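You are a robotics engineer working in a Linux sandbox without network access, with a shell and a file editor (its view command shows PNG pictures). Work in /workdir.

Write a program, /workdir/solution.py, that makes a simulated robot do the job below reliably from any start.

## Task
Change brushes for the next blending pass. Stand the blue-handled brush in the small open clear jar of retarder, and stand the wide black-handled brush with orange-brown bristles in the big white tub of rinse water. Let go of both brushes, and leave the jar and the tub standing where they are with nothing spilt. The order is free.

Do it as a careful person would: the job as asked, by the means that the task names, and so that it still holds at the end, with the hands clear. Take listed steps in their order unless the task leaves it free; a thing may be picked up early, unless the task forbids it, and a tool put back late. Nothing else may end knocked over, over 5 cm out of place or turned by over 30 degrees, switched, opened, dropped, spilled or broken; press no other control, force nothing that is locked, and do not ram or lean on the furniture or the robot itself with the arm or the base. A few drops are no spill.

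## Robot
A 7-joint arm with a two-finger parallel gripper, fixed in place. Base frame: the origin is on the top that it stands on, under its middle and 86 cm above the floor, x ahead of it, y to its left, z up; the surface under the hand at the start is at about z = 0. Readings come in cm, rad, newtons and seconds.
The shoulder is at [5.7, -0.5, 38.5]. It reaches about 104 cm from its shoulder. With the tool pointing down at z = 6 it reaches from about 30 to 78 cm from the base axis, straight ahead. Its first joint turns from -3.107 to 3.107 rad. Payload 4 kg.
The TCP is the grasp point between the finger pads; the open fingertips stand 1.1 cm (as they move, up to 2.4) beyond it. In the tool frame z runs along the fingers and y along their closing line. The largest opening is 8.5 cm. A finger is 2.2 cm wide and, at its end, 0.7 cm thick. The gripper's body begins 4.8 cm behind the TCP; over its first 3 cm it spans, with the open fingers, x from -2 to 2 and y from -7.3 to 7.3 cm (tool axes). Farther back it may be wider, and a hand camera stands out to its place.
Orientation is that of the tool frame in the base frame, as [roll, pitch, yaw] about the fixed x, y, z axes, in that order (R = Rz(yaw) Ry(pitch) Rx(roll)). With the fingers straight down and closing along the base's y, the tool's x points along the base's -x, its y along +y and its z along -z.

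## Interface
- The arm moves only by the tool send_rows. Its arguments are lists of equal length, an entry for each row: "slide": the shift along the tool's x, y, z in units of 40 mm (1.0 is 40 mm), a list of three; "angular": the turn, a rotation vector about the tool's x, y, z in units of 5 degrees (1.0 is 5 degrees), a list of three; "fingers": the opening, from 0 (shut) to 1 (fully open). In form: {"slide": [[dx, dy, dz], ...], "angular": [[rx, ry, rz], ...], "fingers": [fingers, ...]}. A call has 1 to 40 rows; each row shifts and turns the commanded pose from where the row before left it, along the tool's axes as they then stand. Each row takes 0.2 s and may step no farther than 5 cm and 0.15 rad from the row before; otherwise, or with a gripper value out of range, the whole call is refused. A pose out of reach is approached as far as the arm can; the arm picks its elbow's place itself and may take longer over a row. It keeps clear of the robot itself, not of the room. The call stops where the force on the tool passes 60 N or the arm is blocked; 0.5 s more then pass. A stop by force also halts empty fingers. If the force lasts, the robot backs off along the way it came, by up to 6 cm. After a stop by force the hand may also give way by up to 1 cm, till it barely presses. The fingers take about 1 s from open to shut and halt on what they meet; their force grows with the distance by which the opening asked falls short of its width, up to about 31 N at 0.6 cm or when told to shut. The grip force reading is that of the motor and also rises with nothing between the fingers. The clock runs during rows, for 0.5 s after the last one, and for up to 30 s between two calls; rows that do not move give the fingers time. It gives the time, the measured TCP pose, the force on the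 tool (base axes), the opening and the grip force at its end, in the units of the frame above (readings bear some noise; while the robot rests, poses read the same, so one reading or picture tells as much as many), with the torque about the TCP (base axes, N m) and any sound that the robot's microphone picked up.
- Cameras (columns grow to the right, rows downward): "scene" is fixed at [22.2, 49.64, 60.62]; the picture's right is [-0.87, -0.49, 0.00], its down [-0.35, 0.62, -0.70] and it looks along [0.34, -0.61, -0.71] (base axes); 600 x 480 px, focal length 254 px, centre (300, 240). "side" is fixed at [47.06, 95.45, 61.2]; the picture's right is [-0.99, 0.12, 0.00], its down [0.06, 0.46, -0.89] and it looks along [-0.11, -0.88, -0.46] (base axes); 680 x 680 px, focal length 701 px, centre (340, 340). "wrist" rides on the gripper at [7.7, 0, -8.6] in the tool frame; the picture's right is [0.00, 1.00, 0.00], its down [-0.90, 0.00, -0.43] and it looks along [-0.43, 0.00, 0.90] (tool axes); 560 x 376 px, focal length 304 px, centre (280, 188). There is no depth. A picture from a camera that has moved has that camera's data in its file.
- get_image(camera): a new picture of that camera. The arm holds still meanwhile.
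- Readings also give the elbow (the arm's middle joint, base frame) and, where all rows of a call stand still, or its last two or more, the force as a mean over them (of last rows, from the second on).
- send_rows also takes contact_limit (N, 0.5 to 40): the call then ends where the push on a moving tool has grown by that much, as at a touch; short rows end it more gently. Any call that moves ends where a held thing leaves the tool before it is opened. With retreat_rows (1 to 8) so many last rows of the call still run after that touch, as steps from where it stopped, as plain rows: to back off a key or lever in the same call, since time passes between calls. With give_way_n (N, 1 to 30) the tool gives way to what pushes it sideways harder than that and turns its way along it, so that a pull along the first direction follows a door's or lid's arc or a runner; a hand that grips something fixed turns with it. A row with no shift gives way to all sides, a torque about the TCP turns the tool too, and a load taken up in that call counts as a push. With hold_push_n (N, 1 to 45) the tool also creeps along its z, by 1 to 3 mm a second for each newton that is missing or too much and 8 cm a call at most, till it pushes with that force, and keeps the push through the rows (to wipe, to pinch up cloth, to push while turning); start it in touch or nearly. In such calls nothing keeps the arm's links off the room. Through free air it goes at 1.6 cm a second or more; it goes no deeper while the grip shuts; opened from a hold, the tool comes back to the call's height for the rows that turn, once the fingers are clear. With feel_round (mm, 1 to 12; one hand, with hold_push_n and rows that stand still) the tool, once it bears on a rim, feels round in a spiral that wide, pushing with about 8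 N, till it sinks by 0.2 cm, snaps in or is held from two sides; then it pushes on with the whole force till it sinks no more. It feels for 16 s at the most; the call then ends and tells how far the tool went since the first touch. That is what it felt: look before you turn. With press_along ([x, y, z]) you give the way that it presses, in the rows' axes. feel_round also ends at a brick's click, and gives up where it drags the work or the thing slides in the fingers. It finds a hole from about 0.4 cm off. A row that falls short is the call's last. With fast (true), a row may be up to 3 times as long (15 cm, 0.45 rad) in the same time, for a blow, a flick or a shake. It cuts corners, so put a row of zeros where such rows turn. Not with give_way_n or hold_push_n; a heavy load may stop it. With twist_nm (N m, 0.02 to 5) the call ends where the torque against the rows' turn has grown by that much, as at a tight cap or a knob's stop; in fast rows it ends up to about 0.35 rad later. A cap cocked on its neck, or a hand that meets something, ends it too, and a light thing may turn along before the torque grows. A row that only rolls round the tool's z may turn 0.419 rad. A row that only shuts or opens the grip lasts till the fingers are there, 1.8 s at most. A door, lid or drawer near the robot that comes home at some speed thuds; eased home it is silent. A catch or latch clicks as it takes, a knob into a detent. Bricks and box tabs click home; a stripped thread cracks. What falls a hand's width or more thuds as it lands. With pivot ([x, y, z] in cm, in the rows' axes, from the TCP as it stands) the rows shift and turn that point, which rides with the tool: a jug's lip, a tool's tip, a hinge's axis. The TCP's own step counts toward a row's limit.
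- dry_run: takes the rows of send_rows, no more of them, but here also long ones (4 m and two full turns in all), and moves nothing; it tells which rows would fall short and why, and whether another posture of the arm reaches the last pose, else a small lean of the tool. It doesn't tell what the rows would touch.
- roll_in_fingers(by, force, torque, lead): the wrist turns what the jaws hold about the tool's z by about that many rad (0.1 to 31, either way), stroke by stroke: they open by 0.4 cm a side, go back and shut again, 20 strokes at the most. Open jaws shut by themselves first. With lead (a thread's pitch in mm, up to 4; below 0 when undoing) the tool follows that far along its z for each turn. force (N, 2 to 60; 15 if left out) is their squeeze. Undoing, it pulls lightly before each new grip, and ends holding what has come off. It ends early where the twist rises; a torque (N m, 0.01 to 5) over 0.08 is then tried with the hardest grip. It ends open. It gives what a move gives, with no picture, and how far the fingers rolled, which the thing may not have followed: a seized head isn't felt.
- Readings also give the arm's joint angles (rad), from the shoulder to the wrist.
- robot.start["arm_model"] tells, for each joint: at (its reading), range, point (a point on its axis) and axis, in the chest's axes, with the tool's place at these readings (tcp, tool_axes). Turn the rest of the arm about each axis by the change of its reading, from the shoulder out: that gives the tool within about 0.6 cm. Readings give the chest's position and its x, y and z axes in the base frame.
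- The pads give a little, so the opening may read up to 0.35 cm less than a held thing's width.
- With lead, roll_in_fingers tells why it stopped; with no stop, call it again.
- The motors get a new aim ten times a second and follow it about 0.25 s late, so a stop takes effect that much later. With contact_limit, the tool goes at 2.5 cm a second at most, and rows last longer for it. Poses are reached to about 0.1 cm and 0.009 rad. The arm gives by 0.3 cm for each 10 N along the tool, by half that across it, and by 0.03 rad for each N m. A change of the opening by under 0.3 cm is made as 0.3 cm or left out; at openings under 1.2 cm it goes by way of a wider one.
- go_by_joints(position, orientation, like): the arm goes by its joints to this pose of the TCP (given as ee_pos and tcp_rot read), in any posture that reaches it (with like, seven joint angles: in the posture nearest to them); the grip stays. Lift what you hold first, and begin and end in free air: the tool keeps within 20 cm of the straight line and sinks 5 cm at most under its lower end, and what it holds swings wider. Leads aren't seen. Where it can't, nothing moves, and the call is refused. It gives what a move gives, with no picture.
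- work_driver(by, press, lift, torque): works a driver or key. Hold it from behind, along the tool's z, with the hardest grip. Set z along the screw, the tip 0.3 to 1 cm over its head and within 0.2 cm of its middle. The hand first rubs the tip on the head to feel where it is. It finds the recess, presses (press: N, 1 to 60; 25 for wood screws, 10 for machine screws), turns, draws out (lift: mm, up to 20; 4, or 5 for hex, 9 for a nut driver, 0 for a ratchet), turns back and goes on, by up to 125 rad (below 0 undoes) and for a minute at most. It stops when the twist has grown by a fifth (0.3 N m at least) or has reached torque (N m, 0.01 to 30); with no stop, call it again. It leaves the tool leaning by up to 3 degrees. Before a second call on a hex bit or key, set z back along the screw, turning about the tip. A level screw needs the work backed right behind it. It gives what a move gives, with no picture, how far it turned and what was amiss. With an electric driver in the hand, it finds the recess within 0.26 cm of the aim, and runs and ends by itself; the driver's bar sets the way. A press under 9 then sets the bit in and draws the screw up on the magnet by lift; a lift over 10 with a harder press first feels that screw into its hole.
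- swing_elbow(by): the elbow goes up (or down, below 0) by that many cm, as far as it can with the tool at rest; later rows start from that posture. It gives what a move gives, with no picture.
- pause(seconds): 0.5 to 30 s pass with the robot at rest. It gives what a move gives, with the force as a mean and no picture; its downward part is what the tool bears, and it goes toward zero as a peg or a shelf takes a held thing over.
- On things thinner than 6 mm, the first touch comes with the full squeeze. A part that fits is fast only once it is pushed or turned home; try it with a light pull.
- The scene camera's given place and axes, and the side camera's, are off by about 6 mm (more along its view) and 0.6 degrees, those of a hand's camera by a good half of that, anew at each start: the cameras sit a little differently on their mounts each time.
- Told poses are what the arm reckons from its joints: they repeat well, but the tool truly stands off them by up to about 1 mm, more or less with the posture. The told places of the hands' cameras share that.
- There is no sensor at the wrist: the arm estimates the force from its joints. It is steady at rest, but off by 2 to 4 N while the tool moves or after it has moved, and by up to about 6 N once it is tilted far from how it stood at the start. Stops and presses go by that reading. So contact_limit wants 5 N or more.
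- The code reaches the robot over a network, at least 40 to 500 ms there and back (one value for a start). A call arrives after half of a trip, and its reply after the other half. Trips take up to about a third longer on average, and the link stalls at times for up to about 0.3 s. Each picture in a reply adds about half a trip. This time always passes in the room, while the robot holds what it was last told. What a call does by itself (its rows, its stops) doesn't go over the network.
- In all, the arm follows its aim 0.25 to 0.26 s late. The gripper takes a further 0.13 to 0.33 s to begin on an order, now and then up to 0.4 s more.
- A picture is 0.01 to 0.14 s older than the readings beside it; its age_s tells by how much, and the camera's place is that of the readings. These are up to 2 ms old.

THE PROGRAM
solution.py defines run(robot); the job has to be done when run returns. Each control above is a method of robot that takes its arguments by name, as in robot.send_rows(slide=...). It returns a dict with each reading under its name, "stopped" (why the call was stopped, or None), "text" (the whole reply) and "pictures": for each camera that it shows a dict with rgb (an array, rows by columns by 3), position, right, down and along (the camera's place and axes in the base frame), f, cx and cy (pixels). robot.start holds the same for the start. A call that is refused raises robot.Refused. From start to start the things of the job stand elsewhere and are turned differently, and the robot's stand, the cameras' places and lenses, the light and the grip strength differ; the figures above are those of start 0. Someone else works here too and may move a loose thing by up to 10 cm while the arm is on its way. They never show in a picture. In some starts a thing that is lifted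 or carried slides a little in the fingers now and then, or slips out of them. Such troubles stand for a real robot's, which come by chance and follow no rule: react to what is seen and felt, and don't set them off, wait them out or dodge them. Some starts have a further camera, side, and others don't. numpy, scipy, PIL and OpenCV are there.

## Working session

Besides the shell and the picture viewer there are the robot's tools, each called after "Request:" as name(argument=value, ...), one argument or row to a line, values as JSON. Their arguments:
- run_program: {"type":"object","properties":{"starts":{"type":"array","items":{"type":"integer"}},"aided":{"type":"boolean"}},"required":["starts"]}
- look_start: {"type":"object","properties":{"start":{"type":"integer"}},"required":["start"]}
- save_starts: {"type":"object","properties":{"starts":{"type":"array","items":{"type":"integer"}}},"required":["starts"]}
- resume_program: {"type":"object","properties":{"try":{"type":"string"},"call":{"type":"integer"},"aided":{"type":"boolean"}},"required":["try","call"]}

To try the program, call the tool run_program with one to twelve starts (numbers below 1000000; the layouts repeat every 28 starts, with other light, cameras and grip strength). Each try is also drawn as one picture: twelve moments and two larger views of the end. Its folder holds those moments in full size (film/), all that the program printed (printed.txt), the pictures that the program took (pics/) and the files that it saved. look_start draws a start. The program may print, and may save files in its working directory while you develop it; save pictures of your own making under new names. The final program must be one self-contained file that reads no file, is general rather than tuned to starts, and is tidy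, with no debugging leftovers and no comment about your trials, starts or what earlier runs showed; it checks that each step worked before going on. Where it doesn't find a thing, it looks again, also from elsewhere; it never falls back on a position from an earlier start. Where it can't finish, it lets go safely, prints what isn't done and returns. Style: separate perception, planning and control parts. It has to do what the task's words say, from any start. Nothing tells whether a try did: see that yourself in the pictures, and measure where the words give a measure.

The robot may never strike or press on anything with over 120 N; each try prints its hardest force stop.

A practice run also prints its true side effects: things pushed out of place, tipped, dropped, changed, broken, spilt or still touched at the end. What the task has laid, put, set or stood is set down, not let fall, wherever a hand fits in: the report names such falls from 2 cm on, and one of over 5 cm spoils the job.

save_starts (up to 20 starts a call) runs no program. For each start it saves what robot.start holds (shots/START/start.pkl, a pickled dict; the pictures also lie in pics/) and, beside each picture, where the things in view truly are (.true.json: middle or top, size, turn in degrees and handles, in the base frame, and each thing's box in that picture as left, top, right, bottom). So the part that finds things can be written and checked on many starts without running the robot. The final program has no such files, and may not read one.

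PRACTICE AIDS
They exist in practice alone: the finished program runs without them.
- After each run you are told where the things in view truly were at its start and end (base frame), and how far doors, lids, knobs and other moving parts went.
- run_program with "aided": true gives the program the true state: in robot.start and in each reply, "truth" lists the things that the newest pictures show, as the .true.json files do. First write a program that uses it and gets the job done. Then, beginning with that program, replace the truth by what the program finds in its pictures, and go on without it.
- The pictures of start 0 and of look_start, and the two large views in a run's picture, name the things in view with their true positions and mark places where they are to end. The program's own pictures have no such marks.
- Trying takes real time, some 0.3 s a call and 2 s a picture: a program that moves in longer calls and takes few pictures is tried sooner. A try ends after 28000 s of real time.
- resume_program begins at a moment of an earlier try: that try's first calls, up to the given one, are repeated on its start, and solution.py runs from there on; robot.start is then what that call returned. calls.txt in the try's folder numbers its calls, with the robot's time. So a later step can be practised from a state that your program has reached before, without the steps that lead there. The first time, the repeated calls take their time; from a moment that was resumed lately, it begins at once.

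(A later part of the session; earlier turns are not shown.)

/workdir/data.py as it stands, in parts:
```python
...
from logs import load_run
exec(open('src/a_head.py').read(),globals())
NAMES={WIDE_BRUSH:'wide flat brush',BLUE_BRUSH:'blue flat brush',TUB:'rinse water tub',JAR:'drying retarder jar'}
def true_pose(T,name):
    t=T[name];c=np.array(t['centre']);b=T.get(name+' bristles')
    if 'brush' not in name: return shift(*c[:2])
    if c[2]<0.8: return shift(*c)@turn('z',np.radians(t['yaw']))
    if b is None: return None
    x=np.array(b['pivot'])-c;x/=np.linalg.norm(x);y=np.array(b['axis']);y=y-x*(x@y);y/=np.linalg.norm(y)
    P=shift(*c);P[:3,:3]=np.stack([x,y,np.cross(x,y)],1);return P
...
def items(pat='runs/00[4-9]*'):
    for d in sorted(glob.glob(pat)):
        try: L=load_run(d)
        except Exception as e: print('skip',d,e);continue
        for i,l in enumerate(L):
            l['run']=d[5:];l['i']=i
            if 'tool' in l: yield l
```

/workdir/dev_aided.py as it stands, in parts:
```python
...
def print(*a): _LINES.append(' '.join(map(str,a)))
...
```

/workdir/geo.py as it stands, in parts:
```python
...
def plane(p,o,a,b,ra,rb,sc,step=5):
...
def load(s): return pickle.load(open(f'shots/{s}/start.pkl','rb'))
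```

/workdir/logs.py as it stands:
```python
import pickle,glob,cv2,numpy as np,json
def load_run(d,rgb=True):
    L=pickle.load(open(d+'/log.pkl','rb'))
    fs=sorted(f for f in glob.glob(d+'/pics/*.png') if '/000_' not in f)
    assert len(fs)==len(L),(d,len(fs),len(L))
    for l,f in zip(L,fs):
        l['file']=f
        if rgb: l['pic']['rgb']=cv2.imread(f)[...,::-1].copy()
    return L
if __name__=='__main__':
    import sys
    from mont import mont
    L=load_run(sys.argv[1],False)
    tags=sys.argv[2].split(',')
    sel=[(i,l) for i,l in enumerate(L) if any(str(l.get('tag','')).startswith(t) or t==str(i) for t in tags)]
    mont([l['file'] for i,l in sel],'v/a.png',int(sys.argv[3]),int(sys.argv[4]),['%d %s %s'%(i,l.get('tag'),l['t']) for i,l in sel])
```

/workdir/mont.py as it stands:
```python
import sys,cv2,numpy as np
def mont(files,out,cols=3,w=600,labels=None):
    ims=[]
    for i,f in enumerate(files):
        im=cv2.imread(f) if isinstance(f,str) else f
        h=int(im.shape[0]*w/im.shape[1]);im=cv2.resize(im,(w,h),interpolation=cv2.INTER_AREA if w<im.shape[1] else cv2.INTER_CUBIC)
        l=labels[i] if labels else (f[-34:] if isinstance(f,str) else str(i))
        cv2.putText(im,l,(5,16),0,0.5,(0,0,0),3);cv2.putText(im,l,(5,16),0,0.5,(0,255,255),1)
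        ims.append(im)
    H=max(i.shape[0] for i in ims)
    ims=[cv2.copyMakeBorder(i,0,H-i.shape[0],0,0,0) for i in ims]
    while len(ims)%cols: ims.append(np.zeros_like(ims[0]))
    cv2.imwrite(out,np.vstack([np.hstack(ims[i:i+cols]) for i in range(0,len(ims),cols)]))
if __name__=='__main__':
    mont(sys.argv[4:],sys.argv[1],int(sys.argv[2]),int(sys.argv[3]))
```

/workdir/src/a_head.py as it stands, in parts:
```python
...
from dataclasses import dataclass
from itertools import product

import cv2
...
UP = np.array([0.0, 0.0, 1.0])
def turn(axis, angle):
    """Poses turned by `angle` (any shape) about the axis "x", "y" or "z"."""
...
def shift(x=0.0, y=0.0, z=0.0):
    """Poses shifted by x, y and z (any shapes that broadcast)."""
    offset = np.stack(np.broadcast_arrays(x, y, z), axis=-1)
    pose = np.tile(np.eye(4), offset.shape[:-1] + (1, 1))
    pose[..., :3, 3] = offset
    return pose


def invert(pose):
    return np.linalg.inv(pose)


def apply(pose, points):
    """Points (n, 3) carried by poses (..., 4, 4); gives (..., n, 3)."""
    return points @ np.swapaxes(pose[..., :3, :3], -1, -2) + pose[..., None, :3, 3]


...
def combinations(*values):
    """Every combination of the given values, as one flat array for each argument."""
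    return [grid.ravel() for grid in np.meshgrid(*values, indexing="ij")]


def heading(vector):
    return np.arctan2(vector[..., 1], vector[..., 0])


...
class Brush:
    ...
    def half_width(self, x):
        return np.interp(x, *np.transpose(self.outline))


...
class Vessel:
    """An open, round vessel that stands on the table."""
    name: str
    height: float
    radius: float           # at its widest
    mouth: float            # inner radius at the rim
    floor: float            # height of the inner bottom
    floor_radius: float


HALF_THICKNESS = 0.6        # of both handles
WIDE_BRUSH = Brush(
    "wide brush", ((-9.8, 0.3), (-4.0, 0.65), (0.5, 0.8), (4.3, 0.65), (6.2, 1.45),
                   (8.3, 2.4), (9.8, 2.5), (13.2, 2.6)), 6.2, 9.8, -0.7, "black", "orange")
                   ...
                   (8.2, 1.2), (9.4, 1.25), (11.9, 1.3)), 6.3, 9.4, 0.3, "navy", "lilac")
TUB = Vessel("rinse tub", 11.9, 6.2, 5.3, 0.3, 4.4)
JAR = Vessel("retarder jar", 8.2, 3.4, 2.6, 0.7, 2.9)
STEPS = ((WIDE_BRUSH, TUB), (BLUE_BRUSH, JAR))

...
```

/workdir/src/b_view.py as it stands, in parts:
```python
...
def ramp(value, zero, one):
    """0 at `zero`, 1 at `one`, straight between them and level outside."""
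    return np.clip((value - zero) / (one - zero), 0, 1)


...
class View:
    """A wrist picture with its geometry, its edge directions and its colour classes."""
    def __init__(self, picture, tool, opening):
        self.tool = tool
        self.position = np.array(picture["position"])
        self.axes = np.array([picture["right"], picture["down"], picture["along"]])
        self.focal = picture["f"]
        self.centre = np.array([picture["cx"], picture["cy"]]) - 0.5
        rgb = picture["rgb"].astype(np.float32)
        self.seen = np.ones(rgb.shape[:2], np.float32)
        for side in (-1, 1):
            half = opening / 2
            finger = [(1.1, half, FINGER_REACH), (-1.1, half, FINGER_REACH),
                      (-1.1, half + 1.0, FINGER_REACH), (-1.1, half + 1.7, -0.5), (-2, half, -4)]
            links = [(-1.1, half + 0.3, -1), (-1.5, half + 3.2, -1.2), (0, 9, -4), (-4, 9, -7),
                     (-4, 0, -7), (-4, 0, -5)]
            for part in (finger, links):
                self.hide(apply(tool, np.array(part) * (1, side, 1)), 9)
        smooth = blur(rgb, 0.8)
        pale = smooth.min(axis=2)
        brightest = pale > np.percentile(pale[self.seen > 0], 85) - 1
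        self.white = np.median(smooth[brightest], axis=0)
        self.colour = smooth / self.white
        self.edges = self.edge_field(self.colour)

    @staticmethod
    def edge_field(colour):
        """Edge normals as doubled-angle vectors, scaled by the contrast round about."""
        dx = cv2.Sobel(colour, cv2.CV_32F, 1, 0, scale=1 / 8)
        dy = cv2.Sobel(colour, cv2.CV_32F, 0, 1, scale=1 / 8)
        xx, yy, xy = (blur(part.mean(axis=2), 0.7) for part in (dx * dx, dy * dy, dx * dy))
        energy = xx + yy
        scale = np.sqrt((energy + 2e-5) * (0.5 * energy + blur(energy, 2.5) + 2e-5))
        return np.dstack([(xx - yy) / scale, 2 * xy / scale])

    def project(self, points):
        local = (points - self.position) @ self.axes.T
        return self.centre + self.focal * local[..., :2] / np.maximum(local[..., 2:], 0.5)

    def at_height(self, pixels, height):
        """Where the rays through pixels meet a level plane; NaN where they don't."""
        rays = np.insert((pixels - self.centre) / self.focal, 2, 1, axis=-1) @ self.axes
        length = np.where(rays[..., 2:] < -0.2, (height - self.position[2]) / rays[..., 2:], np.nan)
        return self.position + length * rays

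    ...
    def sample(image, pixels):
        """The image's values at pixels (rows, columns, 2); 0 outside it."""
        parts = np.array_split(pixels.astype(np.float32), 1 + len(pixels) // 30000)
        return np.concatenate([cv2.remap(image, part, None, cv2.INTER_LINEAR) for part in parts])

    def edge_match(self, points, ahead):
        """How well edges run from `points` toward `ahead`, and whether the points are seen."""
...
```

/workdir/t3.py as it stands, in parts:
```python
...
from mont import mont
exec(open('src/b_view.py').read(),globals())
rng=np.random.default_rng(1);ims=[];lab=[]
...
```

View /workdir/v/a.png

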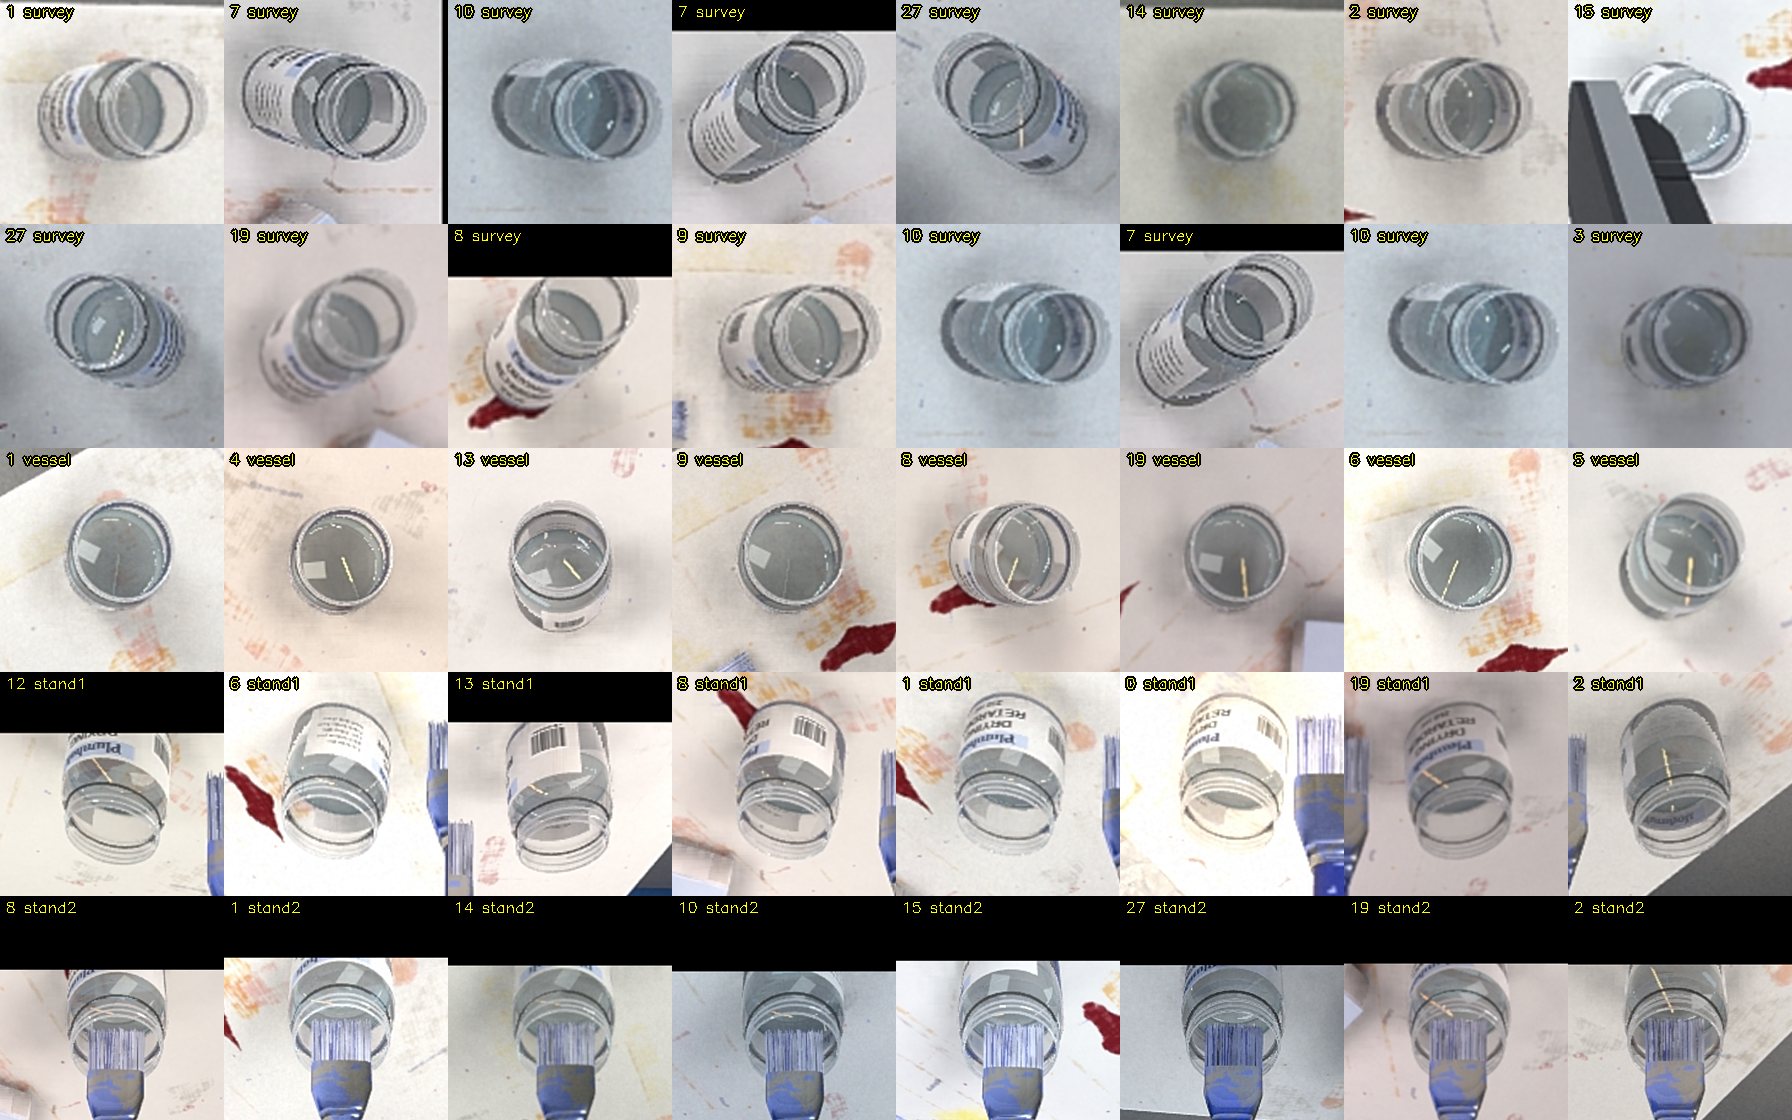

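View /workdir/v/b.png

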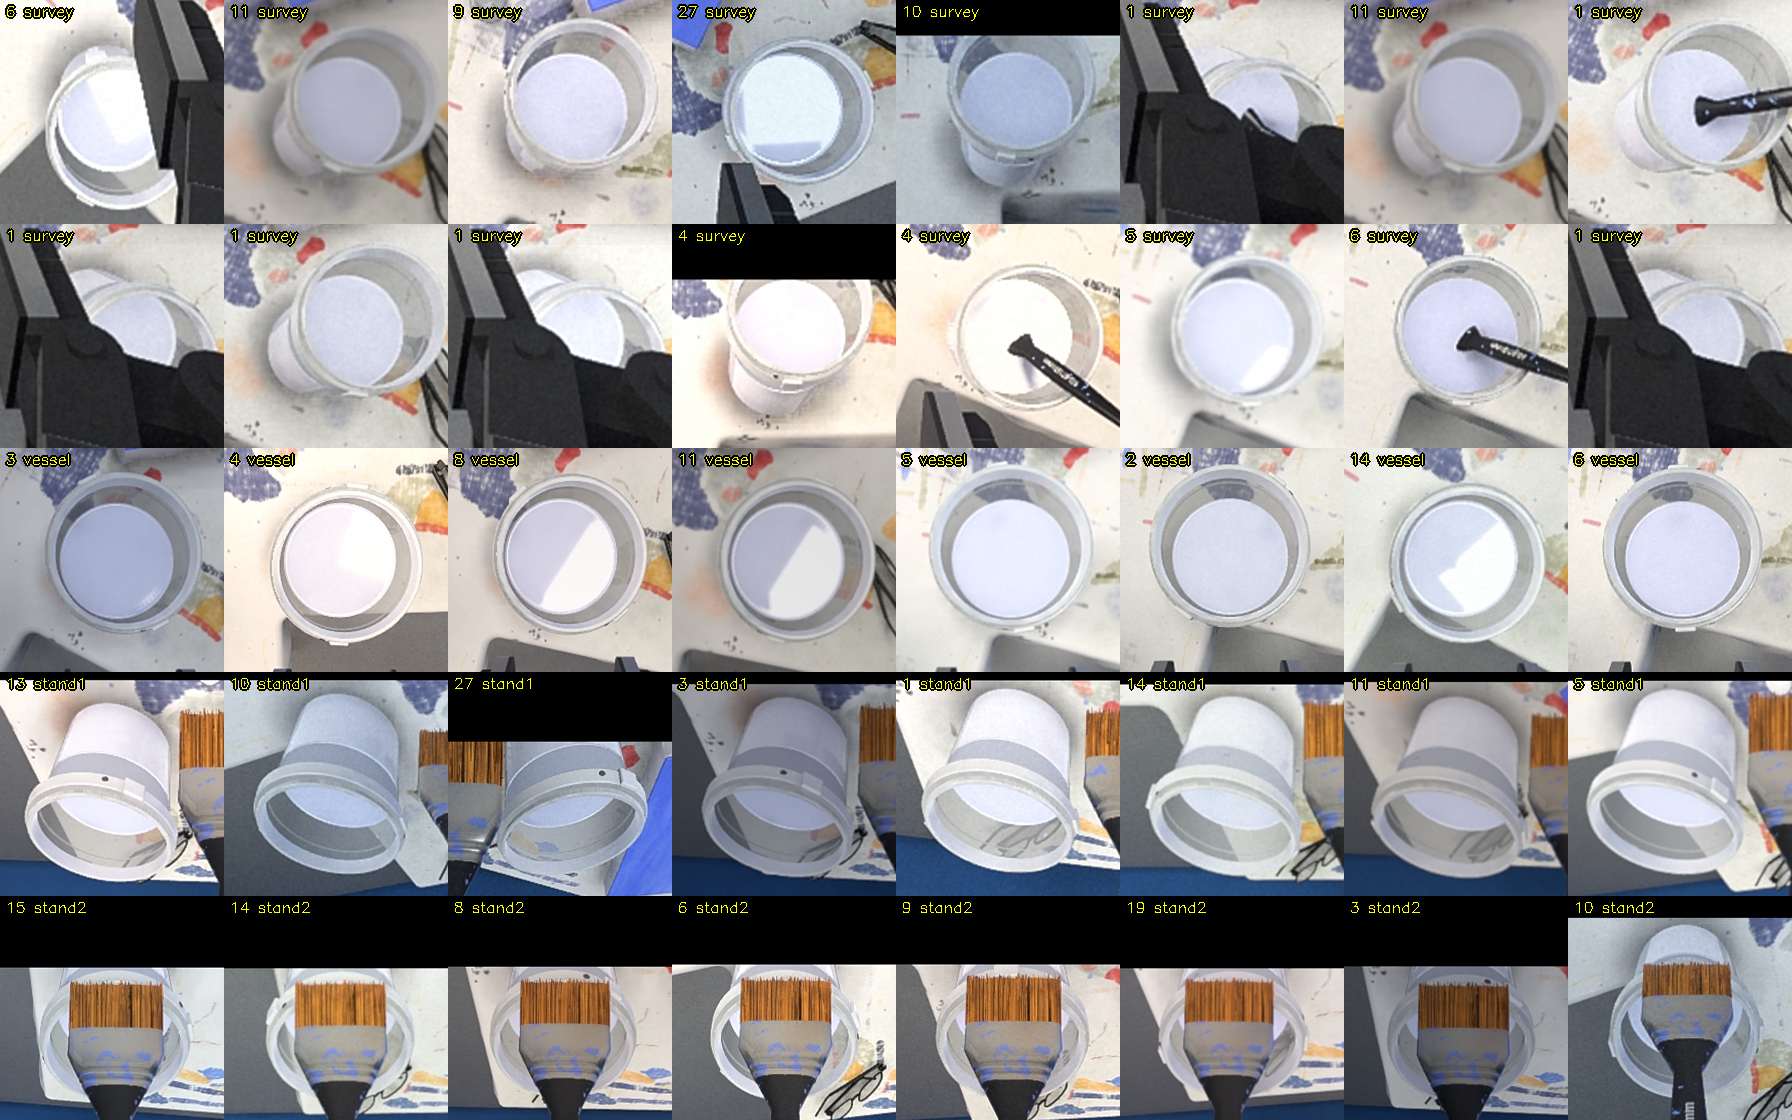

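```bash
cd /workdir && python3 - <<'E'
s=open('src/a_head.py').read()
s=s.replace("from itertools import product\n","")
s=s.replace('''    floor_radius: float

''','''    floor_radius: float
    level: float            # height of the liquid
    liquid_colour: str
    rings: tuple            # round edges: (height, radius, -1 near half, 1 far half or 0 all)

''')
s=s.replace('''TUB = Vessel("rinse tub", 11.9, 6.2, 5.3, 0.3, 4.4)
JAR = Vessel("retarder jar", 8.2, 3.4, 2.6, 0.7, 2.9)
''','''TUB = Vessel("rinse tub", 11.9, 6.2, 5.3, 0.3, 4.4, 6.8, "milky",
             ((11.7, 5.3, 1), (10.2, 5.9, 1), (6.8, 5.15, 0), (11.8, 5.8, -1), (9.9, 5.8, -1)))
JAR = Vessel("retarder jar", 8.2, 3.4, 2.6, 0.7, 2.9, 4.3, "grey",
             ((7.8, 2.55, 1), (6.3, 3.1, 1), (7.5, 2.85, -1), (5.9, 3.1, -1), (4.1, 3.1, 0),
              (0.2, 3.0, -1)))
''')
open('src/a_head.py','w').write(s)
s=open('src/b_view.py').read()
s=s.replace('''        self.edges = self.edge_field(self.colour)
''','''        self.edges = self.edge_field(self.colour)
        self.classes = self.colour_classes(self.colour)

    @staticmethod
    def colour_classes(colour):
        """For each colour of the things, how well each pixel fits it, from 0 to 1."""
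        red, green, blue = np.moveaxis(colour, 2, 0)
        blueness = (blue - red) / (red + green + blue + 0.1)
        return {
            "black": ramp(green, 0.65, 0.35) * ramp(np.abs(blueness), 0.16, 0.08),
            "navy": ramp(red, 0.75, 0.45) * ramp(blueness, 0.05, 0.13),
            "orange": ramp(-blueness, 0.12, 0.25) * ramp(red - green, 0.05, 0.15),
            "lilac": ramp(blueness, 0.01, 0.045) * ramp(red, 0.4, 0.55),
            "grey": ramp(green, 0.9, 0.72) * ramp(green, 0.3, 0.45)
            * ramp(np.abs(blueness - 0.02), 0.08, 0.04),
            "milky": ramp(red, 0.65, 0.85) * ramp(np.abs(blueness - 0.035), 0.08, 0.04)}
''')
s=s.rstrip()+'''

    def colour_match(self, name, points):
        """How well the picture has a colour at points, and whether the points are seen."""
        pixels = self.project(points)
        seen = self.sample(self.seen, pixels)
        return self.sample(self.classes[name], pixels) * seen, seen

    def level_grid(self, height, spacing):
        """Points (n, 3) that cover what the picture shows of a level plane."""
        rows, columns = np.nonzero(self.seen)
        points = self.at_height(np.column_stack([columns, rows]), height)
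        points = points[np.linalg.norm(points - self.position, axis=1) < 100]
        cells = np.unique(np.round(points[:, 0] / spacing) + 1j * np.round(points[:, 1] / spacing))
        return np.column_stack([cells.real * spacing, cells.imag * spacing,
                                np.full(len(cells), height)])


'''
open('src/b_view.py','w').write(s)
E
cat > src/b_find.py <<'E'
def climb(score, start, spreads, rounds=16, count=160):
    """Searches round `start` for the values with the highest score; gives them and the score."""
    random = np.random.default_rng(0)
    centre, cover = np.array(start, float), np.diag(np.square(spreads))
    best, best_score = centre, -np.inf
    for _ in range(rounds):
        trials = random.multivariate_normal(centre, cover, count)
        trials[0] = best
        scores = score(trials)
        elite = trials[np.argsort(-scores)[:count // 10]]
        best, best_score = elite[0], scores.max()
        cover = 0.3 * cover + 0.7 * (elite - centre).T @ (elite - centre) / len(elite)
        centre = elite.mean(axis=0)
    return best, best_score


def peaks(values, scores, apart, count):
    """The best-scoring rows of `values` that differ from each other by `apart` somewhere."""
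    chosen = []
    left = np.argsort(-scores)
    while len(left) and len(chosen) < count:
        chosen.append(values[left[0]])
        left = left[(np.abs(values[left] - chosen[-1]) > apart).any(axis=1)]
    return chosen


def flat(x, y):
    """Points (n, 3) in the plane z = 0."""
    x, y = np.broadcast_arrays(x, y)
    return np.column_stack([x.ravel(), y.ravel(), np.zeros(x.size)])


# ---- brushes ----

def stripe_score(view, poses, colour, inside, left, right):
    """Evidence for a colour at points of a thing and against it on both sides of them."""
    on, seen = view.colour_match(colour, apply(poses, inside))
    beside = sum(view.colour_match(colour, apply(poses, side))[0] for side in (left, right))
    return (seen * (on - 0.4 * beside - 0.3)).mean(axis=-1)


def handle_score(view, brush, poses):
    x = np.linspace(brush.tail + 1, brush.ferrule - 0.5, 16)
    aside = brush.half_width(x) + 0.5
    zigzag = 0.3 * brush.half_width(x) * (-1) ** np.arange(len(x))
    return stripe_score(view, poses, brush.handle_colour,
                        flat(x, zigzag), flat(x, aside), flat(x, -aside))


def brush_score(view, brush, poses):
    """Evidence for a brush at poses: about 1 for a full match and 0 where nothing is seen."""
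    x, y = combinations(np.linspace(brush.bristles + 0.4, brush.tip - 0.4, 4), [-0.7, 0, 0.7])
    width = brush.half_width(x)
    bristles = stripe_score(view, poses, brush.bristle_colour,
                            flat(x, y * width), flat(x, width + 0.5), flat(x, -width - 0.5))
    x, side = combinations(np.linspace(brush.tail + 0.3, brush.tip - 0.3, 36), [-1, 1])
    points = [flat(x, side * brush.half_width(x))]
    ahead = [flat(x + 0.1, side * brush.half_width(x + 0.1))]
    for x in (brush.ferrule, brush.bristles, brush.tip):
        y = np.linspace(-0.7, 0.7, 6) * brush.half_width(x)
        points.append(flat(x, y))
        ahead.append(flat(x, y + 0.1))
    match, seen = view.edge_match(apply(poses, np.vstack(points)), apply(poses, np.vstack(ahead)))
    edges = (match - 0.15 * seen).mean(axis=-1)
    return 0.7 * handle_score(view, brush, poses) + 0.35 * bristles + 0.8 * edges


def lying(values):
    """Poses of a lying brush for rows of (x, y, yaw, rise, pitch)."""
    x, y, yaw, rise, pitch = np.moveaxis(values, -1, 0)
    return shift(x, y, HALF_THICKNESS + rise) @ turn("z", yaw) @ turn("y", pitch)


def find_brush(view, brush):
    """The best fit of a brush that lies on the table or on something low, and its score."""
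    grid = view.level_grid(HALF_THICKNESS, 0.35)
    on = view.colour_match(brush.handle_colour, grid[:, None])[0][:, 0]
    grid, on = grid[on > 0.5], on[on > 0.5]
    if not len(grid):
        return None, 0.0
    angles = np.radians(np.arange(0, 360, 30))
    around, seen = view.colour_match(brush.handle_colour,
                                     grid[:, None] + 1.7 * flat(np.cos(angles), np.sin(angles)))
    thin = on - (around + 0.5 * (1 - seen)).mean(axis=1)
    grid = grid[np.argsort(-thin)[:500]]
    seed, yaw = combinations(np.arange(len(grid)), np.radians(np.arange(0, 360, 5)))
    values = np.column_stack([grid[seed, :2], yaw, np.zeros((len(yaw), 2))])
    values = values[np.argsort(-handle_score(view, brush, lying(values)))[:1500]]
    starts = peaks(values, brush_score(view, brush, lying(values)), (3, 3, 0.5, 1, 1), 4)

    def flat_score(rows):
        return brush_score(view, brush, lying(np.pad(rows, ((0, 0), (0, 2)))))

    def raised_score(rows):
        lowest = rows[:, 3] - 10 * np.abs(rows[:, 4])
        return brush_score(view, brush, lying(rows)) - 0.2 * np.maximum(-0.5 - lowest, 0)

    level, score = max((climb(flat_score, start[:3], (0.6, 0.6, 0.04), 10, 100)
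                        for start in starts), key=lambda fit: fit[1])
    level = np.append(level, (0, 0))
    raised, raised_best = climb(raised_score, level, (0.8, 0.8, 0.03, 1.0, 0.06), 22)
    if raised_best > score + 0.06 and raised[3] > 0.6:
        return lying(raised), raised_best
    return lying(level), score


def find_held(view, load):
    """The pose in the tool frame of the brush in the fingers, and its score."""
    brush = load.brush
    station = (invert(load.pose) @ shift(z=1.0))[0, 3]
    leeway = np.array([2.5, 0.35, 0.5, 0.25, 0.2, 0.03])

    def held(rows):
        slide, aside, across, roll, pitch, yaw = np.moveaxis(rows, -1, 0)
        return (load.pose @ shift(station, aside, across) @ turn("y", pitch) @ turn("z", yaw)
                @ turn("x", roll) @ shift(slide - station))

    def score(rows):
        return (brush_score(view, brush, view.tool @ held(rows))
                - 0.01 * np.square(rows / leeway).sum(axis=1))

    slide, aside, pitch = combinations(np.arange(-4, 7, 0.3), [-0.3, 0, 0.3],
                                       np.arange(-0.5, 0.51, 0.025))
    zero = np.zeros_like(slide)
    values = np.column_stack([slide, aside, zero, zero, pitch, zero])
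    starts = [np.zeros(6)] + peaks(values, score(values), (1, 9, 9, 9, 0.1, 9), 2)
    best, best_score = max((climb(score, start, (0.3, 0.2, 0.2, 0.08, 0.03, 0.015))
                            for start in starts), key=lambda fit: fit[1])
    return held(best), best_score


# ---- vessels ----

def vessel_score(view, vessel, places, count=16):
    """Evidence for a vessel at places (n, 2): about 1 for a full match and 0 where unseen."""
    frames = shift(*places.T) @ turn("z", heading(places - view.position[:2]))
    halves = {half: np.linspace(-1.47, 1.47, count) + (half < 0) * np.pi for half in (-1, 1)}
    halves[0] = np.concatenate([halves[-1], halves[1]])
    points, ahead = (np.vstack([flat(np.cos(halves[half] + step), np.sin(halves[half] + step))
                                * radius + height * UP for height, radius, half in vessel.rings])
                     for step in (-0.02, 0.02))
    match, seen = view.edge_match(apply(frames, points), apply(frames, ahead))
    angles = halves[0][::2]
    surface = 0.6 * vessel.mouth * flat(np.cos(angles), np.sin(angles)) + vessel.level * UP
    liquid, liquid_seen = view.colour_match(vessel.liquid_colour, apply(frames, surface))
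    return 1.5 * (match - 0.1 * seen).mean(axis=-1) + 0.4 * (liquid - 0.6 * liquid_seen).mean(axis=-1)


def find_vessel(view, vessel, near=None, within=np.inf):
    """The best fit of a vessel, if asked only `within` a distance of a pose, and its score."""
    grid = view.level_grid(vessel.level, 0.4)[:, :2]
    if near is not None:
        grid = grid[np.linalg.norm(grid - near[:2, 3], axis=1) < within]
    if not len(grid):
        return None, 0.0
    starts = peaks(grid, vessel_score(view, vessel, grid, 5), 1.0, 6)
    place, score = max((climb(lambda rows: vessel_score(view, vessel, rows), start, (0.25, 0.25), 6, 50)
                        for start in starts), key=lambda fit: fit[1])
    return shift(*place), score


E
cat > ev.py <<'E'
from data import *
import sys,time,collections,pickle,os
for f in ('b_view','b_find'): exec(open(f'src/{f}.py').read(),globals())
exec(open('src/c_plan.py').read(),globals())
np.set_printoptions(precision=2,suppress=True,linewidth=200)
def view(l): return View(l['pic'],l['tool'],l['opening'])
def draw_brush(im,v,b,P,col):
    x=np.linspace(b.tail,b.tip,40);pts=np.vstack([flat(x,b.half_width(x)),flat(x[::-1],-b.half_width(x[::-1]))])
    cv2.polylines(im,[(v.project(apply(P,pts))*16).astype(np.int32)],True,col,1,cv2.LINE_AA,4)
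    for x in (b.ferrule,b.bristles): cv2.polylines(im,[(v.project(apply(P,flat(x,np.array([-1,1])*b.half_width(x))))*16).astype(np.int32)],False,col,1,cv2.LINE_AA,4)
def draw_vessel(im,v,ve,P,col):
    a=np.linspace(0,6.283,40)
    for z,r in ((ve.height,ve.mouth),(0,ve.floor_radius)):
        cv2.polylines(im,[(v.project(apply(P,flat(np.cos(a),np.sin(a))*r+z*UP))*16).astype(np.int32)],True,col,1,cv2.LINE_AA,4)
def fresh(l): return {t['name']:t for t in l['truth'] or []}
E
cat > e1.py <<'E'
from ev import *
from multiprocessing import Pool
cv2.setNumThreads(1)
L=[l for l in items(sys.argv[1] if len(sys.argv)>1 else 'runs/00[4-9]*') if l['tag'] in ('survey','pick1','pick2')]
def f(i):
    l=L[i];v=view(l);out=[]
    for b,ve in STEPS:
        t=time.time();P,s=find_brush(v,b);t=time.time()-t
        T=l['all'].get(NAMES[b]);e=None;vis=0
        if T and T['centre'][2]<.8:
            Q=true_pose(l['all'],NAMES[b]);x=np.linspace(b.tail,b.tip,30);vis=v.colour_match('black',apply(Q[None],flat(x,0)))[1].mean()
            if P is not None: D=invert(Q)@P;e=np.array([*D[:3,3],np.degrees(heading(D[:3,0]))])
        out.append(dict(run=l['run'],i=l['i'],tag=l['tag'],b=b.name,P=P,s=s,e=e,vis=vis,t=t,standing=bool(T and T['centre'][2]>5)))
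    return out
with Pool(2) as p: R=sum(p.map(f,range(len(L)),8),[])
pickle.dump(R,open('v/e1.pkl','wb'))
E
cat > e1r.py <<'E'
import pickle,numpy as np
np.set_printoptions(precision=2,suppress=True,linewidth=200)
R=pickle.load(open('v/e1.pkl','rb'));print('time',np.mean([r['t'] for r in R]),np.max([r['t'] for r in R]))
ok=lambda r:r['e'] is not None and np.hypot(*r['e'][:2])<1.5 and abs(r['e'][3])<6
for b in ('wide brush','blue brush'):
    for tag in ('survey','pick1','pick2'):
        A=[r for r in R if r['b']==b and r['tag']==tag]
        G=[r for r in A if ok(r) and r['vis']>.6]
        print(b,tag,len(A),'good',len(G),'score',np.percentile([r['s'] for r in G],[0,5,50,100]),'err rms',np.sqrt(np.mean([r['e']**2 for r in G],0)),'mean',np.mean([r['e'] for r in G],0),'max',np.max([abs(r['e']) for r in G],0))
        for r in A:
            if not ok(r) and (r['vis']>.6 or r['s']>.4): print('     ',r['run'],r['i'],'s %.2f vis %.2f'%(r['s'],r['vis']),r['e'],r['standing'])
E
OMP_NUM_THREADS=1 timeout 570 python3 e1.py; python3 e1r.py | head -120
```

```text
time 0.2963614207517936 0.42216920852661133
wide brush survey 328 good 140 score [0.63 0.71 1.08 1.29] err rms [0.41 0.48 0.06 0.68] mean [ 0.12  0.02  0.01 -0.24] max [1.03 1.2  0.71 2.61]
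      004_start0 1 s 0.40 vis 0.00 [-62.62  27.85   0.    93.3 ] False
      004_start0 2 s 0.63 vis 0.23 [-56.24 -17.23  17.66 130.52] False
      004_start0 7 s 0.53 vis 0.43 [   3.29   12.09    9.16 -112.39] False
      004_start0 8 s 0.44 vis 0.00 [  1.53  23.99   0.   -87.38] False
      005_start1 0 s 0.46 vis 0.27 [-65.39  -0.18   2.66 -92.44] False
      005_start1 1 s 0.67 vis 0.43 [-6.21 -4.84  7.15 26.24] False
      005_start1 17 s 0.97 vis 1.00 [ 2.19 -1.52  2.92 -7.13] False
      005_start1 18 s 0.43 vis 0.00 [ -6.3  -63.2    3.66  -7.54] False
      005_start1 25 s 1.18 vis 1.00 [ 1.72 -0.3   2.56 -3.25] False
      005_start1 27 s 0.55 vis 0.00 [ -2.65 -62.66   7.51   0.48] False
      005_start1 28 s 0.46 vis 0.00 [-21.77 -65.61   2.61 -31.11] False
      005_start1 36 s 0.46 vis 0.00 [  5.41 -59.46   2.81  15.02] False
      005_start1 37 s 0.45 vis 0.00 [ -5.14 -67.35   4.71  -7.32] False
      005_start1 38 s 0.44 vis 0.00 [-20.01 -70.05   3.15 -32.04] False
      005_start1 51 s 0.45 vis 0.00 None True
      005_start1 52 s 0.46 vis 0.00 None True
      005_start1 53 s 0.43 vis 0.00 None True
      005_start1 55 s 0.57 vis 0.00 None True
      005_start1 56 s 0.44 vis 0.00 None True
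      005_start1 64 s 0.46 vis 0.00 None True
      005_start1 65 s 0.46 vis 0.00 None True
      005_start1 66 s 0.43 vis 0.00 None True
      005_start1 68 s 0.58 vis 0.00 None True
      005_start1 69 s 0.44 vis 0.00 None True
      005_start1 70 s 0.47 vis 0.00 None True
      005_start11 5 s 0.46 vis 0.33 [  1.61 -16.21  14.85 -26.93] False
      005_start11 24 s 0.43 vis 0.36 [ -16.33  -53.24    0.   -173.77] False
      005_start11 42 s 0.57 vis 0.00 None True
      005_start11 43 s 0.60 vis 0.00 None True
      005_start11 45 s 0.52 vis 0.00 None True
      005_start11 46 s 0.51 vis 0.00 None True
      005_start11 47 s 0.46 vis 0.00 None True
      005_start11 56 s 0.56 vis 0.00 None True
      005_start11 57 s 0.60 vis 0.00 None True
      005_start11 58 s 0.42 vis 0.00 None True
      005_start11 59 s 0.51 vis 0.00 None True
      005_start11 60 s 0.49 vis 0.00 None True
      005_start11 61 s 0.40 vis 0.00 None True
      005_start13 1 s 0.46 vis 0.30 [-3.91 -0.93  1.55  4.47] False
      005_start2 6 s 0.40 vis 0.00 [-45.46 -29.11   0.   148.47] False
      005_start27 2 s 0.41 vis 0.47 [  50.18   -2.63    0.   -151.84] False
      005_start27 6 s 0.47 vis 0.00 [  58.68    4.62    0.   -135.34] False
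      005_start27 7 s 0.44 vis 0.00 [ 29.48  51.49   0.   144.47] False
      005_start27 8 s 0.48 vis 0.00 [ 92.11  52.74   7.96 -25.01] False
      005_start7 0 s 0.47 vis 0.13 [-51.    -8.73   0.   112.08] False
      005_start7 26 s 0.41 vis 0.00 None True
      005_start7 27 s 0.45 vis 0.00 None True
      005_start7 29 s 0.48 vis 0.00 None True
      005_start7 30 s 0.58 vis 0.00 None True
      005_start7 31 s 0.44 vis 0.00 None True
      005_start7 32 s 0.46 vis 0.00 None True
      005_start7 33 s 0.42 vis 0.00 None True
      005_start7 37 s 0.40 vis 0.00 None True
      005_start7 38 s 0.45 vis 0.00 None True
      005_start7 39 s 0.40 vis 0.00 None True
      005_start7 41 s 0.59 vis 0.00 None True
      005_start7 42 s 0.44 vis 0.00 None True
      005_start7 43 s 0.46 vis 0.00 None True
      005_start7 44 s 0.45 vis 0.00 None True
      005_start7 48 s 0.43 vis 0.00 None True
      005_start7 49 s 0.45 vis 0.00 None True
      005_start7 50 s 0.51 vis 0.00 None True
      005_start7 51 s 0.48 vis 0.00 None True
      005_start7 52 s 0.58 vis 0.00 None True
      005_start7 53 s 0.44 vis 0.00 None True
      005_start7 54 s 0.45 vis 0.00 None True
      005_start7 55 s 0.46 vis 0.00 None True
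      006_start10 1 s 1.23 vis 1.00 [-2.89  0.3   4.65 -0.23] False
      006_start10 20 s 1.22 vis 1.00 [-3.24  0.29  5.13  0.06] False
      006_start10 50 s 0.42 vis 0.00 None True
      006_start10 52 s 0.46 vis 0.00 None True
      006_start10 53 s 0.59 vis 0.00 None True
      006_start10 54 s 0.60 vis 0.00 None True
      006_start10 63 s 0.43 vis 0.00 None True
      006_start10 65 s 0.49 vis 0.00 None True
      006_start10 66 s 0.59 vis 0.00 None True
      006_start10 67 s 0.62 vis 0.00 None True
      006_start12 5 s 0.88 vis 0.73 [ 4.93  0.33  2.2  -0.76] False
      006_start15 0 s 0.50 vis 0.00 [-63.32 -20.01   0.   132.5 ] False
      006_start15 1 s 0.47 vis 0.40 [-50.92 -28.76   0.   155.11] False
      006_start15 6 s 0.59 vis 0.53 [-0.13  3.06  5.54 15.26] False
      006_start19 4 s 0.40 vis 0.94 [13.42 -3.61  0.    3.02] False
      006_start19 5 s 0.57 vis 0.00 [-0.96 -4.33  5.94 18.62] False
      006_start19 6 s 0.45 vis 0.00 [  1.62 -30.22   0.    26.57] False
      006_start3 4 s 1.04 vis 0.84 [ 3.01 -0.81  1.66 -2.01] False
      006_start3 14 s 0.68 vis 0.00 [-39.9   11.27  16.15  75.03] False
      006_start3 23 s 0.55 vis 0.00 [-39.91   9.73  17.81  73.16] False
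      006_start4 6 s 0.68 vis 0.62 [ 1.01  3.4   3.45 15.85] False
      006_start4 29 s 0.44 vis 0.00 None True
      006_start4 30 s 0.41 vis 0.00 None True
      006_start4 31 s 0.48 vis 0.00 None True
      006_start4 32 s 0.56 vis 0.00 None True
      006_start4 33 s 0.50 vis 0.00 None True
      006_start4 39 s 0.43 vis 0.00 None True
      006_start4 40 s 0.43 vis 0.00 None True
      006_start4 41 s 0.41 vis 0.00 None True
      006_start4 42 s 0.47 vis 0.00 None True
      006_start4 43 s 0.57 vis 0.00 None True
      006_start4 44 s 0.49 vis 0.00 None True
      006_start5 5 s 0.63 vis 0.44 [ 50.32 -30.15   7.07  52.4 ] False
      006_start5 6 s 0.49 vis 0.00 [ 42.36 -46.39   3.15  23.97] False
      006_start6 6 s 0.46 vis 0.27 [ 58.   -17.85   0.   -89.08] False
      006_start6 15 s 0.90 vis 0.77 [3.69 1.45 3.4  2.53] False
      006_start6 16 s 0.45 vis 0.23 [ 58.6  -17.76   0.   -89.1 ] False
      006_start6 23 s 1.04 vis 0.87 [1.94 1.3  1.71 5.87] False
      006_start6 25 s 0.45 vis 0.13 [ 60.46 -18.43   0.   -89.62] False
      006_start6 38 s 0.46 vis 0.00 None True
      006_start6 39 s 0.47 vis 0.00 None True
      006_start6 40 s 0.44 vis 0.00 None True
      006_start6 41 s 0.42 vis 0.00 None True
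      006_start6 42 s 0.60 vis 0.00 None True
      006_start6 43 s 0.45 vis 0.00 None True
      006_start6 44 s 0.44 vis 0.00 None True
      006_start6 45 s 0.42 vis 0.00 None True
      006_start8 0 s 0.42 vis 0.34 [   7.27   15.08    0.   -104.95] False
      006_start8 6 s 0.41 vis 0.33 [-62.43  -2.42   0.   119.4 ] False
      006_start9 5 s 0.51 vis 0.00 [ -13.4   -58.39    0.   -174.62] False
      006_start9 6 s 0.43 vis 0.00 [-28.65 -57.06   0.   160.7 ] False
```

```bash
cd /workdir && cat > show1.py <<'E'
from ev import *
from mont import mont
ims=[];lab=[]
for a in sys.argv[1:]:
    run,i,k=a.split(':');l=load_run('runs/'+run)[int(i)];v=view(l);b=STEPS[int(k)][0]
    P,s=find_brush(v,b);im=cv2.resize(l['pic']['rgb'][...,::-1],None,fx=2,fy=2,interpolation=cv2.INTER_CUBIC);v2=view(l);v2.focal*=2;v2.centre=v2.centre*2+.5
    if P is not None: draw_brush(im,v2,b,P,(0,255,0))
    if 'all' in l and NAMES[b] in l['all']:
        Q=true_pose(l['all'],NAMES[b])
        if Q is not None: draw_brush(im,v2,b,Q,(0,0,255))
    ims.append(im);lab.append(a+' %.2f z %.1f'%(s,P[2,3] if P is not None else -1))
mont(ims,'v/a.png',2 if len(ims)<7 else 3,900 if len(ims)<7 else 640,lab)
E
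python3 show1.py 006_start10:1:0 005_start1:25:0 006_start3:4:0 006_start19:4:0 006_start12:5:0 006_start3:14:0
```

```text
(no output)
```

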